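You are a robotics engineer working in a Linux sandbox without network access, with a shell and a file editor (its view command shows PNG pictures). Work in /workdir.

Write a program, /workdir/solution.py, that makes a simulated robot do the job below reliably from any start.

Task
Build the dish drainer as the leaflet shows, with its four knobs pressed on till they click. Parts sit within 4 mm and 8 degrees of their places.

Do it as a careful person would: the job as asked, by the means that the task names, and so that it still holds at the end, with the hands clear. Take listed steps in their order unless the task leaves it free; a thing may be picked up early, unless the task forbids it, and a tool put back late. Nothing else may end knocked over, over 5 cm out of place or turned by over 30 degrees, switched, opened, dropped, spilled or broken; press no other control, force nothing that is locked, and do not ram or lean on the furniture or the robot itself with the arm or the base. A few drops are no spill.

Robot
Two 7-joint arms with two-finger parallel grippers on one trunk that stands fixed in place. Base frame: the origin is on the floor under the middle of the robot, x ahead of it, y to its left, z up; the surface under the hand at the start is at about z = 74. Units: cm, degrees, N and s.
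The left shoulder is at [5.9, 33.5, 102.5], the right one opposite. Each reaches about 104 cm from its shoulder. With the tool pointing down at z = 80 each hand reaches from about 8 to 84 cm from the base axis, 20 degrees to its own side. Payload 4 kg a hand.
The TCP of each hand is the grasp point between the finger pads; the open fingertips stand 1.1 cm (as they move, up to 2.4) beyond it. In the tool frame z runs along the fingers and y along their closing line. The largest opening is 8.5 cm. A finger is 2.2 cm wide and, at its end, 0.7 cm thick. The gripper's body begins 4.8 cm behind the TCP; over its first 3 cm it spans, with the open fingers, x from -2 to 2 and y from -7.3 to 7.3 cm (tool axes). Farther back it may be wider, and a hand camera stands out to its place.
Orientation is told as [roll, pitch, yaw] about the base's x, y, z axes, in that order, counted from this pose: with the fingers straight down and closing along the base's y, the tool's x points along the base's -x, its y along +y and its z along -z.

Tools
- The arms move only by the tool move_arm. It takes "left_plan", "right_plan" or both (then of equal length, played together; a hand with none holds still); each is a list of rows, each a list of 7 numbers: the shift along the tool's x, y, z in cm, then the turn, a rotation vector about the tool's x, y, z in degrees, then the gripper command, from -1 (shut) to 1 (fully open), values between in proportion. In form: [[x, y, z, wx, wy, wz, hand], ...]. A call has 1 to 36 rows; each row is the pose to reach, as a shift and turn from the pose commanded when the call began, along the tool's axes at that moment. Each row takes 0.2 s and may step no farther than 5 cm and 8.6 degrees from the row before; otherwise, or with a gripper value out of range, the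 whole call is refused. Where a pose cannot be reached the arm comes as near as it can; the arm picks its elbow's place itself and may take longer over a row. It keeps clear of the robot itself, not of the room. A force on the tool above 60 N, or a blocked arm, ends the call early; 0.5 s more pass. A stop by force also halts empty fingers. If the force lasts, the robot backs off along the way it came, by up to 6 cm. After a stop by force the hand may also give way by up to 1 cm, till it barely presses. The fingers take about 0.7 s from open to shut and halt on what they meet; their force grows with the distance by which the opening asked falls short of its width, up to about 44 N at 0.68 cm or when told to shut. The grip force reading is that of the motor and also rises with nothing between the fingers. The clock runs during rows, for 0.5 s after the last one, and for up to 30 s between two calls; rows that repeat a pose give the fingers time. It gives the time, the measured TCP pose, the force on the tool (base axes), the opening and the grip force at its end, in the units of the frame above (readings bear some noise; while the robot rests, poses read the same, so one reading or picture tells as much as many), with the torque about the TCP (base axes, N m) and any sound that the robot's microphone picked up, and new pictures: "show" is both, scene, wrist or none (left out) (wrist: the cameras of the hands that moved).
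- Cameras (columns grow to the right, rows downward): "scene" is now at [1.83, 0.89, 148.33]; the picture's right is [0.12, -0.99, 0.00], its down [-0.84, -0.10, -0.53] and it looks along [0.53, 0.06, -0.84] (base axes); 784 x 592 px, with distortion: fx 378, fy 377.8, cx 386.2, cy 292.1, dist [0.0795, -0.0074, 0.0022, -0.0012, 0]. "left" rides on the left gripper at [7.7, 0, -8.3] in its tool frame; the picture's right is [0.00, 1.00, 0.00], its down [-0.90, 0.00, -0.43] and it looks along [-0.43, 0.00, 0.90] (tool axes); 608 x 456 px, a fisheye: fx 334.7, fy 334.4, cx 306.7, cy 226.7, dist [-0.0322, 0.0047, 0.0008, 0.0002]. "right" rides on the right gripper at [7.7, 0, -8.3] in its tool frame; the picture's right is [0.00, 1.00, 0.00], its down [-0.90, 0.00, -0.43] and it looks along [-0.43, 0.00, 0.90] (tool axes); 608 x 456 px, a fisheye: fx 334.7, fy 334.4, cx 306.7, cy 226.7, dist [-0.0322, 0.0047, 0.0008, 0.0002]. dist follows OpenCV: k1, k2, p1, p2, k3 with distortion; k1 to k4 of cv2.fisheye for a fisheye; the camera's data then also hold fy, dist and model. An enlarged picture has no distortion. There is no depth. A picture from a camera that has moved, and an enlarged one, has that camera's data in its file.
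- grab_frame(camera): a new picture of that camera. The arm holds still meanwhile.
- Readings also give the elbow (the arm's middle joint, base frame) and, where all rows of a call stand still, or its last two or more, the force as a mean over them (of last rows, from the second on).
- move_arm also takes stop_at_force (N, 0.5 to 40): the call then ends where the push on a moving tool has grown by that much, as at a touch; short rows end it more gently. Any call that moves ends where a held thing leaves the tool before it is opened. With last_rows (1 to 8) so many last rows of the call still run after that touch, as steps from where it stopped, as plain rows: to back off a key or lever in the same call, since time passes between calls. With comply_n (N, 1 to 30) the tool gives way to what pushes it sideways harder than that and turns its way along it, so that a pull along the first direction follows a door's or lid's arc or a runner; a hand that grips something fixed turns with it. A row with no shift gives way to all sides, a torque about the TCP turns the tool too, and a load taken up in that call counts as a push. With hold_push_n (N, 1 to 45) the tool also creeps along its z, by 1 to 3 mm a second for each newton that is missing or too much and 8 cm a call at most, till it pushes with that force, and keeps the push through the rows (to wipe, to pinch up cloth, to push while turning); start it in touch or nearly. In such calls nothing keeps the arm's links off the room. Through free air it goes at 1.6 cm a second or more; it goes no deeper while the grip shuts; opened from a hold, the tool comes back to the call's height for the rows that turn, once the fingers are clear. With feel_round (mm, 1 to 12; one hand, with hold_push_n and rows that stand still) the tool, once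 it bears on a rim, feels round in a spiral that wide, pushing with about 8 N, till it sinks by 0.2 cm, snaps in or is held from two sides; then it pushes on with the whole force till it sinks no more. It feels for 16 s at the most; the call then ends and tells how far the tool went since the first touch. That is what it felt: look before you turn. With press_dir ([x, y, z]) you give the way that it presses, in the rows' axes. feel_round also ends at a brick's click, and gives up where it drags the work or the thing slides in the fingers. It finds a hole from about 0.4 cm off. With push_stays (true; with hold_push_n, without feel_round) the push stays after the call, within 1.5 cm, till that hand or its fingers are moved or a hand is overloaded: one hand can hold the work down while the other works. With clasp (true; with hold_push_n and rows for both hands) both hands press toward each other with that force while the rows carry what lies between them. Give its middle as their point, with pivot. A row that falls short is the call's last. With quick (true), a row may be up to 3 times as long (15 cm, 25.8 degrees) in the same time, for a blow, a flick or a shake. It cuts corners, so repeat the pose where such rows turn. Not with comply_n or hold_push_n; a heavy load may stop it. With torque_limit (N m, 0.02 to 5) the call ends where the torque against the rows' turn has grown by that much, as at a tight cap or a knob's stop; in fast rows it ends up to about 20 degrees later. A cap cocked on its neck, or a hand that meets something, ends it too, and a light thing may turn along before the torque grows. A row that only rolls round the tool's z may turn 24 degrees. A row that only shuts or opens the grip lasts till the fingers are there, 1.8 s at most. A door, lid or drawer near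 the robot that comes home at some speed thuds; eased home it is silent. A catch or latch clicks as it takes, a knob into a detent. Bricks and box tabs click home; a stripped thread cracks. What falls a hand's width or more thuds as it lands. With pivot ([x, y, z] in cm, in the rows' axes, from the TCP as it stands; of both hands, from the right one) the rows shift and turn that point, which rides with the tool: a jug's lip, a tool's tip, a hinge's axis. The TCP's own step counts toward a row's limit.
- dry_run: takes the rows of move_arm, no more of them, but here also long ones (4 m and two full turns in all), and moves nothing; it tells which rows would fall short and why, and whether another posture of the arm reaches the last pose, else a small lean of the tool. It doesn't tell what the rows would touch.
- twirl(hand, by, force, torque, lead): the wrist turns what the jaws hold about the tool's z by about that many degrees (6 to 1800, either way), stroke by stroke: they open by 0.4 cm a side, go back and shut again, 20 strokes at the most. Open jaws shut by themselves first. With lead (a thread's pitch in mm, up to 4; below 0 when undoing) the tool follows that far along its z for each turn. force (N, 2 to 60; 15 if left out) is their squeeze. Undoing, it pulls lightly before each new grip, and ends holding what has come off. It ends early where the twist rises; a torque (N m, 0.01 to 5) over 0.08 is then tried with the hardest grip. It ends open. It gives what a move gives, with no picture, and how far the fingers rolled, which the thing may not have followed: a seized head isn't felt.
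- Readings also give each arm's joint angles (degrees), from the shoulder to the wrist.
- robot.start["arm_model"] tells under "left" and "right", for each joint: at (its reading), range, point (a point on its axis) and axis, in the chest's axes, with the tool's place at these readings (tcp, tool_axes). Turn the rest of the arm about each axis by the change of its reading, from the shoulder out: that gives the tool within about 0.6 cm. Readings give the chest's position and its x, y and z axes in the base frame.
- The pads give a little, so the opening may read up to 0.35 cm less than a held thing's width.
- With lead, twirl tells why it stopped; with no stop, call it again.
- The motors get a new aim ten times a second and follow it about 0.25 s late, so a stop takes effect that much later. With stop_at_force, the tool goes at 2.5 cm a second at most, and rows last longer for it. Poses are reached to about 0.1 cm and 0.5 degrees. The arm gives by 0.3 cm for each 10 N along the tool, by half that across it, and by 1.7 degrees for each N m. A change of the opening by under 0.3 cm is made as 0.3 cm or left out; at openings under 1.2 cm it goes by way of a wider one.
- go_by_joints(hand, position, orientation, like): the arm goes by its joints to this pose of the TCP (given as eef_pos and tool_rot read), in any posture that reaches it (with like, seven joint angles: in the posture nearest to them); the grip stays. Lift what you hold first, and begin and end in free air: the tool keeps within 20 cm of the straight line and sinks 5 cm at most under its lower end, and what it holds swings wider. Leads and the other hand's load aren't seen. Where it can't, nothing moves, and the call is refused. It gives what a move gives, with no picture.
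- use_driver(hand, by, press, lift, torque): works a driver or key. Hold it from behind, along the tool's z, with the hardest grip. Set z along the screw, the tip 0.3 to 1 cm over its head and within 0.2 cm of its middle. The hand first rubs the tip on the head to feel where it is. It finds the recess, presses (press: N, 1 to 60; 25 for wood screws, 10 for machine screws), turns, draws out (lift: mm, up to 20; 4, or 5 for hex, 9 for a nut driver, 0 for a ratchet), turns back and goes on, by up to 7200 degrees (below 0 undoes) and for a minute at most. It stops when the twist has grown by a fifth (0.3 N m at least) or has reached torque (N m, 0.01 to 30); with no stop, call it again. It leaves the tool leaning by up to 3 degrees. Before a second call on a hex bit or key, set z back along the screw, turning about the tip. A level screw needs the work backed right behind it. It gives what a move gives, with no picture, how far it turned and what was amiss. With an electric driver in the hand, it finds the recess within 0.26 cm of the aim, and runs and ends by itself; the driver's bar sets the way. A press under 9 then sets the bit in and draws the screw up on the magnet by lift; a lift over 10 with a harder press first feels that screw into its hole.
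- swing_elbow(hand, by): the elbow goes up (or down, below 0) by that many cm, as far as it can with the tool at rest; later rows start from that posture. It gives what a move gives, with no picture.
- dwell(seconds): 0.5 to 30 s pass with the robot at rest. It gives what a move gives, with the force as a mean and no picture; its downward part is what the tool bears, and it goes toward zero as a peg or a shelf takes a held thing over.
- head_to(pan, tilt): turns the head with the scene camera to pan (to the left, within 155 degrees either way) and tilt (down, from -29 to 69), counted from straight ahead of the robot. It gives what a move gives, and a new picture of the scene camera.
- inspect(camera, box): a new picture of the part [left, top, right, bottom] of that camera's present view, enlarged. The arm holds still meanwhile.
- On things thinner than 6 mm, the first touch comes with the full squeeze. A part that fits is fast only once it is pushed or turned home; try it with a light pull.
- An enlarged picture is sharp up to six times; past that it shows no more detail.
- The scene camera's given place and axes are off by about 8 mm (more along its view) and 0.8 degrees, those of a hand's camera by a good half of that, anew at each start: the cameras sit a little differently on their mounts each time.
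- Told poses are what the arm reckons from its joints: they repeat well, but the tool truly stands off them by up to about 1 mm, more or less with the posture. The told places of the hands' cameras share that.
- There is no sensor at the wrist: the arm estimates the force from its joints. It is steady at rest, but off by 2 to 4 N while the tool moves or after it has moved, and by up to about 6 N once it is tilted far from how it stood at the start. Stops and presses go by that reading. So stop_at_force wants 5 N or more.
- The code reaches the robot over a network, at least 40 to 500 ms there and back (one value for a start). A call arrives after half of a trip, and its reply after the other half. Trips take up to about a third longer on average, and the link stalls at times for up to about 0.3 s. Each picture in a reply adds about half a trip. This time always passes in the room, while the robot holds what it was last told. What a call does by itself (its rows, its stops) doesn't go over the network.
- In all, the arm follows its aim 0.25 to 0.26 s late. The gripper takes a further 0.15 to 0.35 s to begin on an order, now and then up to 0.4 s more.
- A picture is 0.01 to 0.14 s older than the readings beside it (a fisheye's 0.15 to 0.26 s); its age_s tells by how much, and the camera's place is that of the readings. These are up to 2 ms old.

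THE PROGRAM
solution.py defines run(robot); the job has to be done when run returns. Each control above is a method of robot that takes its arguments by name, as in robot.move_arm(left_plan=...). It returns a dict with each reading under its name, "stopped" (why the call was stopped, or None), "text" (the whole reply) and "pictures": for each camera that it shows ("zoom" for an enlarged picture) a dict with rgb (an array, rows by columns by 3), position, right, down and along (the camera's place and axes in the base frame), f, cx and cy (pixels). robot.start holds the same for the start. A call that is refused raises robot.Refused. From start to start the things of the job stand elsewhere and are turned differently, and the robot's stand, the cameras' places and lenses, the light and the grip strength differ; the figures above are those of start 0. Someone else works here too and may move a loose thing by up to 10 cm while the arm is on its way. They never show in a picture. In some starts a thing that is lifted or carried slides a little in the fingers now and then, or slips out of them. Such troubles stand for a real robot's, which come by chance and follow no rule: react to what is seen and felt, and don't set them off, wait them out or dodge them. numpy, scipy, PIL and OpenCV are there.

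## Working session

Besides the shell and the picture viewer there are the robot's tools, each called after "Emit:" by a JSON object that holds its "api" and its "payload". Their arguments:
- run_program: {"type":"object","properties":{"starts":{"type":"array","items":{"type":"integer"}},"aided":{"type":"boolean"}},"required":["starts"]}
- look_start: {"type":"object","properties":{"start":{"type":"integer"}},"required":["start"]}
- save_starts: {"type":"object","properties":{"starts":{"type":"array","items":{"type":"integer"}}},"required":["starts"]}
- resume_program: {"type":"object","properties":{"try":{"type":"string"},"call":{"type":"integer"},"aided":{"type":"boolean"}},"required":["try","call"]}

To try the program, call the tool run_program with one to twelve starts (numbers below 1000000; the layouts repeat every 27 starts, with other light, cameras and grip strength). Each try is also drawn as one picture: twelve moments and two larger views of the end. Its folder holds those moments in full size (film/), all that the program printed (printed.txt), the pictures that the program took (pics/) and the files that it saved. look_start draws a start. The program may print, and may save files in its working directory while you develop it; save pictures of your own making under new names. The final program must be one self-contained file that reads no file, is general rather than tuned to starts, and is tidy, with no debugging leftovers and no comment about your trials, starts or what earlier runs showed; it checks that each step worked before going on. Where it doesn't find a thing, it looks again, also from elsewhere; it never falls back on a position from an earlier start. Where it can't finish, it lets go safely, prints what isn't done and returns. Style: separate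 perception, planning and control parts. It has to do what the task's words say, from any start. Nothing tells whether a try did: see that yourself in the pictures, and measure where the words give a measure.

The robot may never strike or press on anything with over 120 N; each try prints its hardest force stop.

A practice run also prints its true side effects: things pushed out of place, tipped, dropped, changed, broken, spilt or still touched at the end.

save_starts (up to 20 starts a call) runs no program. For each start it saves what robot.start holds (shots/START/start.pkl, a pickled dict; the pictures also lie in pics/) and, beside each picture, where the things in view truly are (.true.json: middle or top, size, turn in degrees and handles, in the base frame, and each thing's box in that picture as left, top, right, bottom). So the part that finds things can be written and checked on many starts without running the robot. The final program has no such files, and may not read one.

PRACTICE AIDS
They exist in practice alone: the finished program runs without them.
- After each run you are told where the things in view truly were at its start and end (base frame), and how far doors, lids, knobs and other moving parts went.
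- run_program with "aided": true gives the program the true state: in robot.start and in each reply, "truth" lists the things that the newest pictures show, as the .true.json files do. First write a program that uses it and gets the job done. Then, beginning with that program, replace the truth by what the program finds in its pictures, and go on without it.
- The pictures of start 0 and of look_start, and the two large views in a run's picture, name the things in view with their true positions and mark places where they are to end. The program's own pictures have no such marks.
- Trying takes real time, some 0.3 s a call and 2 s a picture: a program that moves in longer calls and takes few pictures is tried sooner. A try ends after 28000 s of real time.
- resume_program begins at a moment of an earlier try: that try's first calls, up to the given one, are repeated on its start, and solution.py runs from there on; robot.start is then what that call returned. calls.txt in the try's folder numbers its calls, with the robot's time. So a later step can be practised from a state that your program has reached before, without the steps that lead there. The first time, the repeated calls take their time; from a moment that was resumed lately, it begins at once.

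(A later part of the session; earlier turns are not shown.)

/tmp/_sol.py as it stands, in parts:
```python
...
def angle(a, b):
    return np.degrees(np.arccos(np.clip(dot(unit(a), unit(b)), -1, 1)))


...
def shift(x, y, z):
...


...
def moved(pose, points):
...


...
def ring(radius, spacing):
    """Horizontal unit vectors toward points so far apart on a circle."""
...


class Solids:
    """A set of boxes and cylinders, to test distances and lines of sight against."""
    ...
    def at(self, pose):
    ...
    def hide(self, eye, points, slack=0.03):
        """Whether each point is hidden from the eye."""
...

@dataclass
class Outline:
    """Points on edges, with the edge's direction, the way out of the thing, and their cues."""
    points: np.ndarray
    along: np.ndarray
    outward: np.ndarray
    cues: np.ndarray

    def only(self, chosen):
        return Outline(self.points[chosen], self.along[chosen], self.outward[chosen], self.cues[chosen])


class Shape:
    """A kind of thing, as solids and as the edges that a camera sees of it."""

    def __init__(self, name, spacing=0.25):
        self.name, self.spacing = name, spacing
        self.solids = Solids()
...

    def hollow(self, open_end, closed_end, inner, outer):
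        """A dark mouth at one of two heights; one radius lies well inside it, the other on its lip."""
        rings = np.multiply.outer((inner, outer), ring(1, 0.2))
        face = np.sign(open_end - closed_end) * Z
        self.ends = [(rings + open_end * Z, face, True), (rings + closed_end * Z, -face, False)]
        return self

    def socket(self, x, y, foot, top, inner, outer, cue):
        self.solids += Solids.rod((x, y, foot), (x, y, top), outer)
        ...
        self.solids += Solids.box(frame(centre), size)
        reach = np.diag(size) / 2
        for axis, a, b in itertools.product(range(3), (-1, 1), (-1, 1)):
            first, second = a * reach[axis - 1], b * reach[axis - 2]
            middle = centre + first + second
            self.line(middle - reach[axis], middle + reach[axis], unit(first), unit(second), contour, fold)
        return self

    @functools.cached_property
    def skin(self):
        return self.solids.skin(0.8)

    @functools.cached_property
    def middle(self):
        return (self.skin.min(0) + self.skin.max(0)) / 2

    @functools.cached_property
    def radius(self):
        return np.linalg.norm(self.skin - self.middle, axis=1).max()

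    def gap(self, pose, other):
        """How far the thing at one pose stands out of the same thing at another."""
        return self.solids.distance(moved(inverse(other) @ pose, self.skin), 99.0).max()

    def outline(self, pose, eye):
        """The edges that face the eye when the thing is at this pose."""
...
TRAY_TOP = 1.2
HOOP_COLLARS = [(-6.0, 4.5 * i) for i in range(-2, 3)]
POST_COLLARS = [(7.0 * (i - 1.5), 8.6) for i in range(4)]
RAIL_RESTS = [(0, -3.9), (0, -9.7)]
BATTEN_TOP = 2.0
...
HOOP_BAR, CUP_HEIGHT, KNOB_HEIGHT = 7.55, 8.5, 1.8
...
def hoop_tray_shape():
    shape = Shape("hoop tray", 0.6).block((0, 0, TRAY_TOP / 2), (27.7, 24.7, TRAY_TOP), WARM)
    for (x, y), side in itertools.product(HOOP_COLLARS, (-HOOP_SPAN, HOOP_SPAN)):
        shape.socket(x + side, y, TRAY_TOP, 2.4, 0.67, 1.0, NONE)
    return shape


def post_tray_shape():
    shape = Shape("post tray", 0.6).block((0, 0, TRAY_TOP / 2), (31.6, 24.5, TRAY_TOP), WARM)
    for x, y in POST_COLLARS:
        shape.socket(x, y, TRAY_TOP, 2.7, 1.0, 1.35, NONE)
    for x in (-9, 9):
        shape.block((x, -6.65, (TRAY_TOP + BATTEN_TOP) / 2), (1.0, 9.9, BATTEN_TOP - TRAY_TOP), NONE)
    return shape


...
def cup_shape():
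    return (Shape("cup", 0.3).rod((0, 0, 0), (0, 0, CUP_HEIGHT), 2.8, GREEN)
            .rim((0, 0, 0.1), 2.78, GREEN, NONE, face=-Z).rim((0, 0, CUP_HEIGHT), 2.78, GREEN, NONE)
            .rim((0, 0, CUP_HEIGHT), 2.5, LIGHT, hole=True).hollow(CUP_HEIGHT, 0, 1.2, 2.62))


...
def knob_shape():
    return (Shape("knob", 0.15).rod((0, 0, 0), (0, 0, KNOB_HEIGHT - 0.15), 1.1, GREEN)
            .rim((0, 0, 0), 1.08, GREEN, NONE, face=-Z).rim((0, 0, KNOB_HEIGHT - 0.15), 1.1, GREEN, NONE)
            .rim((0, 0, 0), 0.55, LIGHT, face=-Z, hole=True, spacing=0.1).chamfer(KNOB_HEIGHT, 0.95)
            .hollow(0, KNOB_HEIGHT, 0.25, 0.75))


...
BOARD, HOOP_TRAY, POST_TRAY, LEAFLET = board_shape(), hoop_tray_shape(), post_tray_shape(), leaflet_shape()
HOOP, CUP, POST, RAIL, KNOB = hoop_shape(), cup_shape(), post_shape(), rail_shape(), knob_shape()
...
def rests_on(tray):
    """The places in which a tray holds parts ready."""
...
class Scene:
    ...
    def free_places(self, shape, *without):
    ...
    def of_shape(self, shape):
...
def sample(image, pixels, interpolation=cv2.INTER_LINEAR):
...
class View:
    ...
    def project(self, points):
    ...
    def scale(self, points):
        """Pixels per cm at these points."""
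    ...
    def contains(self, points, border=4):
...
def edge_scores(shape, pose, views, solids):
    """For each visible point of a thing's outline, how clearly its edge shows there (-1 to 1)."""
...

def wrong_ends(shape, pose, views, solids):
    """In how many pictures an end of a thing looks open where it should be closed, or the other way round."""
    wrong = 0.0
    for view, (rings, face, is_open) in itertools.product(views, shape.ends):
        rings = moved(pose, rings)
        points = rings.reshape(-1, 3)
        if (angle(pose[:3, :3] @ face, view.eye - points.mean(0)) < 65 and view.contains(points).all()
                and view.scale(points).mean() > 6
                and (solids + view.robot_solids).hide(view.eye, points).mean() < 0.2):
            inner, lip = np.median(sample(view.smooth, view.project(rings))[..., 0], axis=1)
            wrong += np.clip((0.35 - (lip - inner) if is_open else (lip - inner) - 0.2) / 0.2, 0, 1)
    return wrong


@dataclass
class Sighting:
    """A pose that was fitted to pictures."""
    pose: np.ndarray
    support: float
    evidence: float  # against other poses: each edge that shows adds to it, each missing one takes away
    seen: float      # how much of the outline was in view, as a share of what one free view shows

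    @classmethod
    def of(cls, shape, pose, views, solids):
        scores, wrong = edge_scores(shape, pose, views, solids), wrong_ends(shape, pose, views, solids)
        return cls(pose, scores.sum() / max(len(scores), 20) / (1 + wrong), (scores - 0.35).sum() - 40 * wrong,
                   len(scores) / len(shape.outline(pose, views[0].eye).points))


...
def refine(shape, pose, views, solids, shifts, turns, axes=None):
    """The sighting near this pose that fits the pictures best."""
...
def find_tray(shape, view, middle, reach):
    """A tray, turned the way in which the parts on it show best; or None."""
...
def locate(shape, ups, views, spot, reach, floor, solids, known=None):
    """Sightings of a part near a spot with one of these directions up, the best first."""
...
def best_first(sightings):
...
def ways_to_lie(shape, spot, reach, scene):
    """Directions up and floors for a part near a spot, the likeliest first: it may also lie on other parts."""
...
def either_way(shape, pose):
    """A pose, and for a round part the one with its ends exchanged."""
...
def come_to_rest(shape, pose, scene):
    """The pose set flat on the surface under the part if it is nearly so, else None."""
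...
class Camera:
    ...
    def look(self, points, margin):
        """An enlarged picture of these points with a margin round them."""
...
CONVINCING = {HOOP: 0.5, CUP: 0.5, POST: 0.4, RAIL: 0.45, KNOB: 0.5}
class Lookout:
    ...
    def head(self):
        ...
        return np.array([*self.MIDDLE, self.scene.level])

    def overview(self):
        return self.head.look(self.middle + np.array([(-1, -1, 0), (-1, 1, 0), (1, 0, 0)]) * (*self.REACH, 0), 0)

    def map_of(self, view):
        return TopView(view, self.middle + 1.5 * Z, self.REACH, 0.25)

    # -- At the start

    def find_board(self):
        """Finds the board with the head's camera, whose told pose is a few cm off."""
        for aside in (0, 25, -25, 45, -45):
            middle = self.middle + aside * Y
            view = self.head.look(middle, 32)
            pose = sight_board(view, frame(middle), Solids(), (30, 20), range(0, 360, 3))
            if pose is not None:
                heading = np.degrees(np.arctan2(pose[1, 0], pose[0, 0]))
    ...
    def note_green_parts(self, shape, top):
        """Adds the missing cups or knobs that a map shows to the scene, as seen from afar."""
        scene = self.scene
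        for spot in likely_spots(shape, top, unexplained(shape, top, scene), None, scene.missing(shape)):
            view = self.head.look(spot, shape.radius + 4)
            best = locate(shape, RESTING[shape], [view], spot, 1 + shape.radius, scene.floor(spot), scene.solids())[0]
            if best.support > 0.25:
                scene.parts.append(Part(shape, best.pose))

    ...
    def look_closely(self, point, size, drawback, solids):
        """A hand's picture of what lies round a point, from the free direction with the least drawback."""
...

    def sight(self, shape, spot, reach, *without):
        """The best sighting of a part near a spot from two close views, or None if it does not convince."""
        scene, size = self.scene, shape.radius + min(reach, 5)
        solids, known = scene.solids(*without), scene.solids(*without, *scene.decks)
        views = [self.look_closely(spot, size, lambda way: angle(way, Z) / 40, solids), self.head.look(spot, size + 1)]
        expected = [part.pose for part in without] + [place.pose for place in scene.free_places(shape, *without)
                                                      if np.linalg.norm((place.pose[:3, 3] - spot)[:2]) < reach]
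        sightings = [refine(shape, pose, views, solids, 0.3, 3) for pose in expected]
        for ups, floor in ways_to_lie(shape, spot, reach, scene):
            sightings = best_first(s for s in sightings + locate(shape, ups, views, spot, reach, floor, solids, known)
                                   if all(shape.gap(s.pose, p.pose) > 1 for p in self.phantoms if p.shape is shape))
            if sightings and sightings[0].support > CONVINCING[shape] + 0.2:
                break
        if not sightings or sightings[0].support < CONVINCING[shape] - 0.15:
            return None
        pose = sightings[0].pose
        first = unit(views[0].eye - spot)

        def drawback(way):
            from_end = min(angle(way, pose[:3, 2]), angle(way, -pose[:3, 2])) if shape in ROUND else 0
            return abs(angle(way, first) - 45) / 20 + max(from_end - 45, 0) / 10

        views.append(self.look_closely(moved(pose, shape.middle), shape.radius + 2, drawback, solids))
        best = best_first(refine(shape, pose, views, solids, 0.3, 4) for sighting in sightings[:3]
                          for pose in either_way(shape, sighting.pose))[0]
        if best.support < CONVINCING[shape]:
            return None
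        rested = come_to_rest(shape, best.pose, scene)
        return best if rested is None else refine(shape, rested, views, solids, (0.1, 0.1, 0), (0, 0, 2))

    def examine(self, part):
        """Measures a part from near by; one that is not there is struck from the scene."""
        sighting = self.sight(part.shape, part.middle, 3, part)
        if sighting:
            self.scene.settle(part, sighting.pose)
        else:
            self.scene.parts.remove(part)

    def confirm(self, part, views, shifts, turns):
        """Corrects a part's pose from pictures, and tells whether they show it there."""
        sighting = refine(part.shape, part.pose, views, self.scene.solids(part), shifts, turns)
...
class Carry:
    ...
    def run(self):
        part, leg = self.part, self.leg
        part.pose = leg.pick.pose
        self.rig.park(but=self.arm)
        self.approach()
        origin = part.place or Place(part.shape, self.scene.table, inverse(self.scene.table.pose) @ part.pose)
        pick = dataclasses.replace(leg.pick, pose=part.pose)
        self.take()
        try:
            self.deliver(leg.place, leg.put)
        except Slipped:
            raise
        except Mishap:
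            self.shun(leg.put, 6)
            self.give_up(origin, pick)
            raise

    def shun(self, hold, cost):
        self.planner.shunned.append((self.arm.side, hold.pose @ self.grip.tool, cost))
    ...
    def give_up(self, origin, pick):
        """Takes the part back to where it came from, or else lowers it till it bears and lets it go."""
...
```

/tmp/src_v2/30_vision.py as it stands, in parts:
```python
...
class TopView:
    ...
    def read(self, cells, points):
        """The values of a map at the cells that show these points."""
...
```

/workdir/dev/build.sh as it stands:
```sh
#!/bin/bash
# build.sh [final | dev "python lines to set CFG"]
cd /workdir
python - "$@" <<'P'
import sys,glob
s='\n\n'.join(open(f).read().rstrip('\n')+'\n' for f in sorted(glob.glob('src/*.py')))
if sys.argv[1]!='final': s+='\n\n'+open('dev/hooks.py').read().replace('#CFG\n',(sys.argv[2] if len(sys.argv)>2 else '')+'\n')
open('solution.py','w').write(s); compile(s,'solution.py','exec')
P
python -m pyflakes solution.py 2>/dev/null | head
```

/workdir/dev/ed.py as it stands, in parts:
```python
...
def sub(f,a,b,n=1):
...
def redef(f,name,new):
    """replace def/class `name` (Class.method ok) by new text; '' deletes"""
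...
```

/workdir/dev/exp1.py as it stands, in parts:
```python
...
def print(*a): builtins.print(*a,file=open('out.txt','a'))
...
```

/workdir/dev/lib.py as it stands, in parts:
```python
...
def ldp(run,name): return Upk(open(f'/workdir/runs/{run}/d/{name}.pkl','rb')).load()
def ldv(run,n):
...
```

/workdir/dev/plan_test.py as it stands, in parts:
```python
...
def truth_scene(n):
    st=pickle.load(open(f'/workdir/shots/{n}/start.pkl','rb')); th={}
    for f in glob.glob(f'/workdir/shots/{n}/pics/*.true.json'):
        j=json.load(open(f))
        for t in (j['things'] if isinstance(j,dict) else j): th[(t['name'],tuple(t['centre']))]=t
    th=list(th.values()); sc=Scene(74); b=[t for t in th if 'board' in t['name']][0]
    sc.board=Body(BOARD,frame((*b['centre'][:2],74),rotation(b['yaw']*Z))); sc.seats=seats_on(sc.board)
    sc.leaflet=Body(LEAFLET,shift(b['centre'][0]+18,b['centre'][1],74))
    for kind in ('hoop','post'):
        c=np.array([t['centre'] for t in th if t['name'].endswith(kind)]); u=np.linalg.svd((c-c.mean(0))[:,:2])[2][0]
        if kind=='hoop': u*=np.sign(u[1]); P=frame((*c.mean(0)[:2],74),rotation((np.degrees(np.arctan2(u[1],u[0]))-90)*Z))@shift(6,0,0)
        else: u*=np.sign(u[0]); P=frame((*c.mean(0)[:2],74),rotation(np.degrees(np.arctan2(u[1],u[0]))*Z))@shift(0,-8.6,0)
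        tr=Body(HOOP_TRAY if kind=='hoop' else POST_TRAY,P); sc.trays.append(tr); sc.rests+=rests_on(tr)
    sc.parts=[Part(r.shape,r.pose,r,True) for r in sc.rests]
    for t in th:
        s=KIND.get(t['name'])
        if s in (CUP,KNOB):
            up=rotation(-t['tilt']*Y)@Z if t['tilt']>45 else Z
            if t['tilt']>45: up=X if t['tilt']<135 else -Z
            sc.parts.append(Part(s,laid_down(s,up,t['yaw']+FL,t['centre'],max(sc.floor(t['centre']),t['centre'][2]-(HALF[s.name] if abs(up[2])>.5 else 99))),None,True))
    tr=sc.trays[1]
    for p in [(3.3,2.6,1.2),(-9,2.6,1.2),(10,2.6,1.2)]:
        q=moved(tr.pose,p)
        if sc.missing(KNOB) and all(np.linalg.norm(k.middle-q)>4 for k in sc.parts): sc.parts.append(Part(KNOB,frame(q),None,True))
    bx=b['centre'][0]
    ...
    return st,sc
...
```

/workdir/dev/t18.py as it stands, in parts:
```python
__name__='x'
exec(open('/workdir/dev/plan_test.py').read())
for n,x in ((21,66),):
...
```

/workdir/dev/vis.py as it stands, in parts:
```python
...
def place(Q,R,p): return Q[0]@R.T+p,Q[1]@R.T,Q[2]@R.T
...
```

```bash
cd /workdir; python - <<'E'
exec(open('/workdir/dev/ed.py').read())
sub('20',"(7.0 * (i - 1.5), 8.6)","(7.0 * (i - 1.5), 9.0)")
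sub('20',"[(0, -3.9), (0, -9.7)]","[(0, -3.5), (0, -9.3)]")
sub('20',"(27.7, 24.7, TRAY_TOP)","(27.9, 24.9, TRAY_TOP)")
sub('20',"(31.6, 24.5, TRAY_TOP)","(31.9, 24.9, TRAY_TOP)")
sub('20',"(x, -6.65, ","(x, -6.25, ")
sub('dev/plan_test.py',"shift(0,-8.6,0)","shift(0,-9,0)")
redef('20','Shape.hollow','''
    def hollow(self, open_end, closed_end, inner, outer):
        """A dark mouth at one of two heights; one radius lies inside it, the other on its lip."""
        rings = np.multiply.outer((inner / 2, inner, outer), ring(1, 0.2))
        face = np.sign(open_end - closed_end) * Z
        self.ends = [(rings + open_end * Z, face, True), (rings + closed_end * Z, -face, False)]
        return self
''')
sub('20',"hollow(CUP_HEIGHT, 0, 1.2, 2.62)","hollow(CUP_HEIGHT, 0, 2.0, 2.62)")
sub('20',"hollow(0, KNOB_HEIGHT, 0.25, 0.75)","hollow(0, KNOB_HEIGHT, 0.38, 0.75)")
sub('20','''    def gap(self, pose, other):''','''    @functools.cached_property
    def thickness(self):
        return np.ptp(self.skin, axis=0).min()

    def gap(self, pose, other):''')
redef('30','wrong_ends','''
def wrong_ends(shape, pose, views, solids):
    """For each sight of a thing's end, how far it looks open where it should be closed, or the reverse (0 to 1)."""
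    found = []
    for view, (rings, face, is_open) in itertools.product(views, shape.ends):
        rings = moved(pose, rings)
        points = rings.reshape(-1, 3)
        distance = np.linalg.norm(view.eye - points.mean(0))
        if (angle(pose[:3, :3] @ face, view.eye - points.mean(0)) < 65 and view.contains(points).all()
                and view.scale(points).mean() > 6 and solids.hide(view.eye, points).mean() < 0.2
                and not view.robot_solids.hide(view.eye, points, 0.2 - distance / 45).any()):
            shades = sample(view.smooth, view.project(rings))[..., 0]
            darkness = np.percentile(np.median(shades[-1]) - shades[:-1], 70)
            found.append(np.clip((0.3 - darkness if is_open else darkness - 0.3) / 0.2, 0, 1))
    return found
''')
redef('30','Sighting','''
@dataclass
class Sighting:
    """A pose that was fitted to pictures."""
    pose: np.ndarray
    support: float
    evidence: float  # against other poses: each edge that shows adds to it, each missing one takes away
    seen: float      # how much of the outline was in view, as a share of what one free view shows
    end_seen: bool   # whether the pictures tell which end is which

    @classmethod
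    def of(cls, shape, pose, views, solids):
        scores, ends = edge_scores(shape, pose, views, solids), wrong_ends(shape, pose, views, solids)
        return cls(pose, scores.sum() / max(len(scores), 20) / (1 + np.mean(ends or 0)),
                   (scores - 0.35).sum() - 40 * sum(ends),
                   len(scores) / len(shape.outline(pose, views[0].eye).points), bool(ends) or not shape.ends)
''')
sub('75','''            if best.support > 0.25:
''','''            if best.support > 0.25 and self.is_new(shape, best.pose):
''')
sub('75','''    # -- At the start
''','''    def is_new(self, shape, pose, *without):
        """Whether a pose is neither that of a known part nor one at which the fingers found nothing."""
        return all(shape.gap(pose, other.pose) > 0.8 * shape.thickness for other in self.scene.parts + self.phantoms
                   if other.shape is shape and other not in without)

    # -- At the start
''')
redef('75','Lookout.sight','''
    def sight(self, shape, spot, reach, *without):
        """The best sighting of a part near a spot from two or more close views, or None if it does not convince."""
        scene, size = self.scene, shape.radius + min(reach, 5)
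        solids, known = scene.solids(*without), scene.solids(*without, *scene.decks)
        views = [self.look_closely(spot, size, lambda way: angle(way, Z) / 40, solids), self.head.look(spot, size + 1)]
        expected = [part.pose for part in without] + [place.pose for place in scene.free_places(shape, *without)
                                                      if np.linalg.norm((place.pose[:3, 3] - spot)[:2]) < reach]
        sightings = [refine(shape, pose, views, solids, 0.3, 3) for pose in expected]
        for ups, floor in ways_to_lie(shape, spot, reach, scene):
            sightings += locate(shape, ups, views, spot, reach, floor, solids, known)
            sightings = best_first(s for s in sightings if self.is_new(shape, s.pose, *without))
            if sightings and sightings[0].support > CONVINCING[shape] + 0.2:
                break
        if not sightings or sightings[0].support < CONVINCING[shape] - 0.15:
            return None
        for _ in range(3):
            views.append(self.look_again(shape, sightings[0].pose, views, solids))
            sightings = best_first(refine(shape, pose, views, solids, 0.3, 4) for sighting in sightings[:3]
                                   for pose in either_way(shape, sighting.pose))
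            if sightings[0].end_seen or sightings[0].support < CONVINCING[shape] - 0.1:
                break
        best = sightings[0]
        if best.support < CONVINCING[shape] or not self.is_new(shape, best.pose, *without):
            return None
        rested = come_to_rest(shape, best.pose, scene)
        return best if rested is None else refine(shape, rested, views, solids, (0.1, 0.1, 0), (0, 0, 2))

    def look_again(self, shape, pose, views, solids):
        """A picture of a part from a new direction, which for a round part shows an end."""
        middle = moved(pose, shape.middle)
        ends = [(moved(pose, rings[-1, ::4]), pose[:3, :3] @ face) for rings, face, _ in shape.ends]

        def drawback(way):
            eye = middle + 20 * way
            to_end = min((max(angle(way, face) - 45, 0) / 10 + 6 * solids.hide(eye, lip).mean() for lip, face in ends),
                         default=0)
            return to_end + abs(min(angle(way, view.eye - middle) for view in views[:1] + views[2:]) - 45) / 20

        return self.look_closely(middle, shape.radius + 2, drawback, solids)
''')
sub('80','''            self.give_up(origin, pick)
            raise
''','''            self.give_up(origin, pick)
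            part.examined = False
            raise
''')
E
dev/build.sh dev; cat > /tmp/a.py <<'E'
exec(open('/workdir/dev/lib.py').read())
import os,re
r='018_start48'
for n,p in ((263,(67.8,-13.7)),(283,(67.8,-13.7)),(632,None)):
    v=ldv(r,n); k=[q for q in v.parts if q[0] is KNOB]
    for s,q in k:
        S=sum((a.solids.at(b) for a,b in v.parts if b is not q),Solids())
        if v.contains(q[:3,3]): x=refine(KNOB,q,[v],S,.15,.3); print(n,x.support,wrong_ends(KNOB,x.pose,[v],S))
v=ldv('018_start45',429); sc=ldp('018_start45','s434').scene; print([wrong_ends(KNOB,k.pose,[v],Solids()) for k in sc.of_shape(KNOB)])
for r in sorted(glob.glob('/workdir/runs/018_*'))[:6]:
    r=os.path.basename(r); n=min(int(re.findall(r's(\d+).pkl',f)[0]) for f in glob.glob(f'/workdir/runs/{r}/d/s*.pkl')); sc=ldp(r,f's{n}').scene
    T=ldp(r,f'v{n-2}')['truth']+ldp(r,f'v{n-8}')['truth']; s=''; V=[ldv(r,i) for i in (n-8,n-7,n-6)]
    for sh,near in zip((HOOP_TRAY,POST_TRAY),V[1:]):
        tr=find_tray(sh,V[0],np.array([52,2,sc.level]),(38,66)); tr.pose=refine(sh,tr.pose,[near],Solids(),(.2,.2,0),(0,0,.5)).pose
        for x,nm in ((HOOP,'plate hoop'),(POST,'corner post'),(RAIL,'side rail')):
            e=[min((moved(p.pose,x.middle)-t['centre'] for t in T if t['name']==nm),key=np.linalg.norm) for p in rests_on(tr) if p.shape is x]
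            if e: s+=f' {x.name} {np.mean(e,0).round(2)}'
    print(r,s)
E
OMP_NUM_THREADS=1 python /tmp/a.py
```

```text
263 0.7127434151143723 [np.float32(0.0)]
283 0.23252326410566893 [np.float32(1.0)]
632 0.5154376027410349 [np.float32(0.47803476)]
[[], [], [], []]
018_start1  hoop [ 0.06  0.18 -0.08] post [0.2  0.02 0.  ] rail [0.25 0.02 0.  ]
018_start25  hoop [ 0.16  0.21 -0.11] post [ 0.09 -0.   -0.03] rail [ 0.15  0.02 -0.03]
018_start26  hoop [ 0.11  0.19 -0.14] post [ 0.1  -0.05 -0.06] rail [ 0.11 -0.05 -0.06]
018_start45  hoop [ 0.13  0.12 -0.07] post [ 0.19 -0.09  0.01] rail [ 0.19 -0.13  0.01]
018_start48  hoop [ 0.27  0.16 -0.1 ] post [ 0.28 -0.06 -0.02] rail [ 0.29 -0.06 -0.02]
018_start60  hoop [ 0.2   0.14 -0.04] post [ 0.27 -0.06  0.04] rail [ 0.24 -0.11  0.04]
```

```bash
cd /workdir; ls; wc -l src/*; ls runs | tail -5
```

```text
dev
pics
runs
shots
solution.py
src
start0
    23 src/00_head.py
   159 src/10_geometry.py
   242 src/20_models.py
   144 src/25_scene.py
   356 src/30_vision.py
   173 src/40_finding.py
   271 src/50_motion.py
   338 src/55_grips.py
   175 src/70_rig.py
   270 src/75_looking.py
   204 src/80_handling.py
   128 src/90_job.py
  2483 total
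018_start60
018_start67
018_start68
018_start8
018_start9
```

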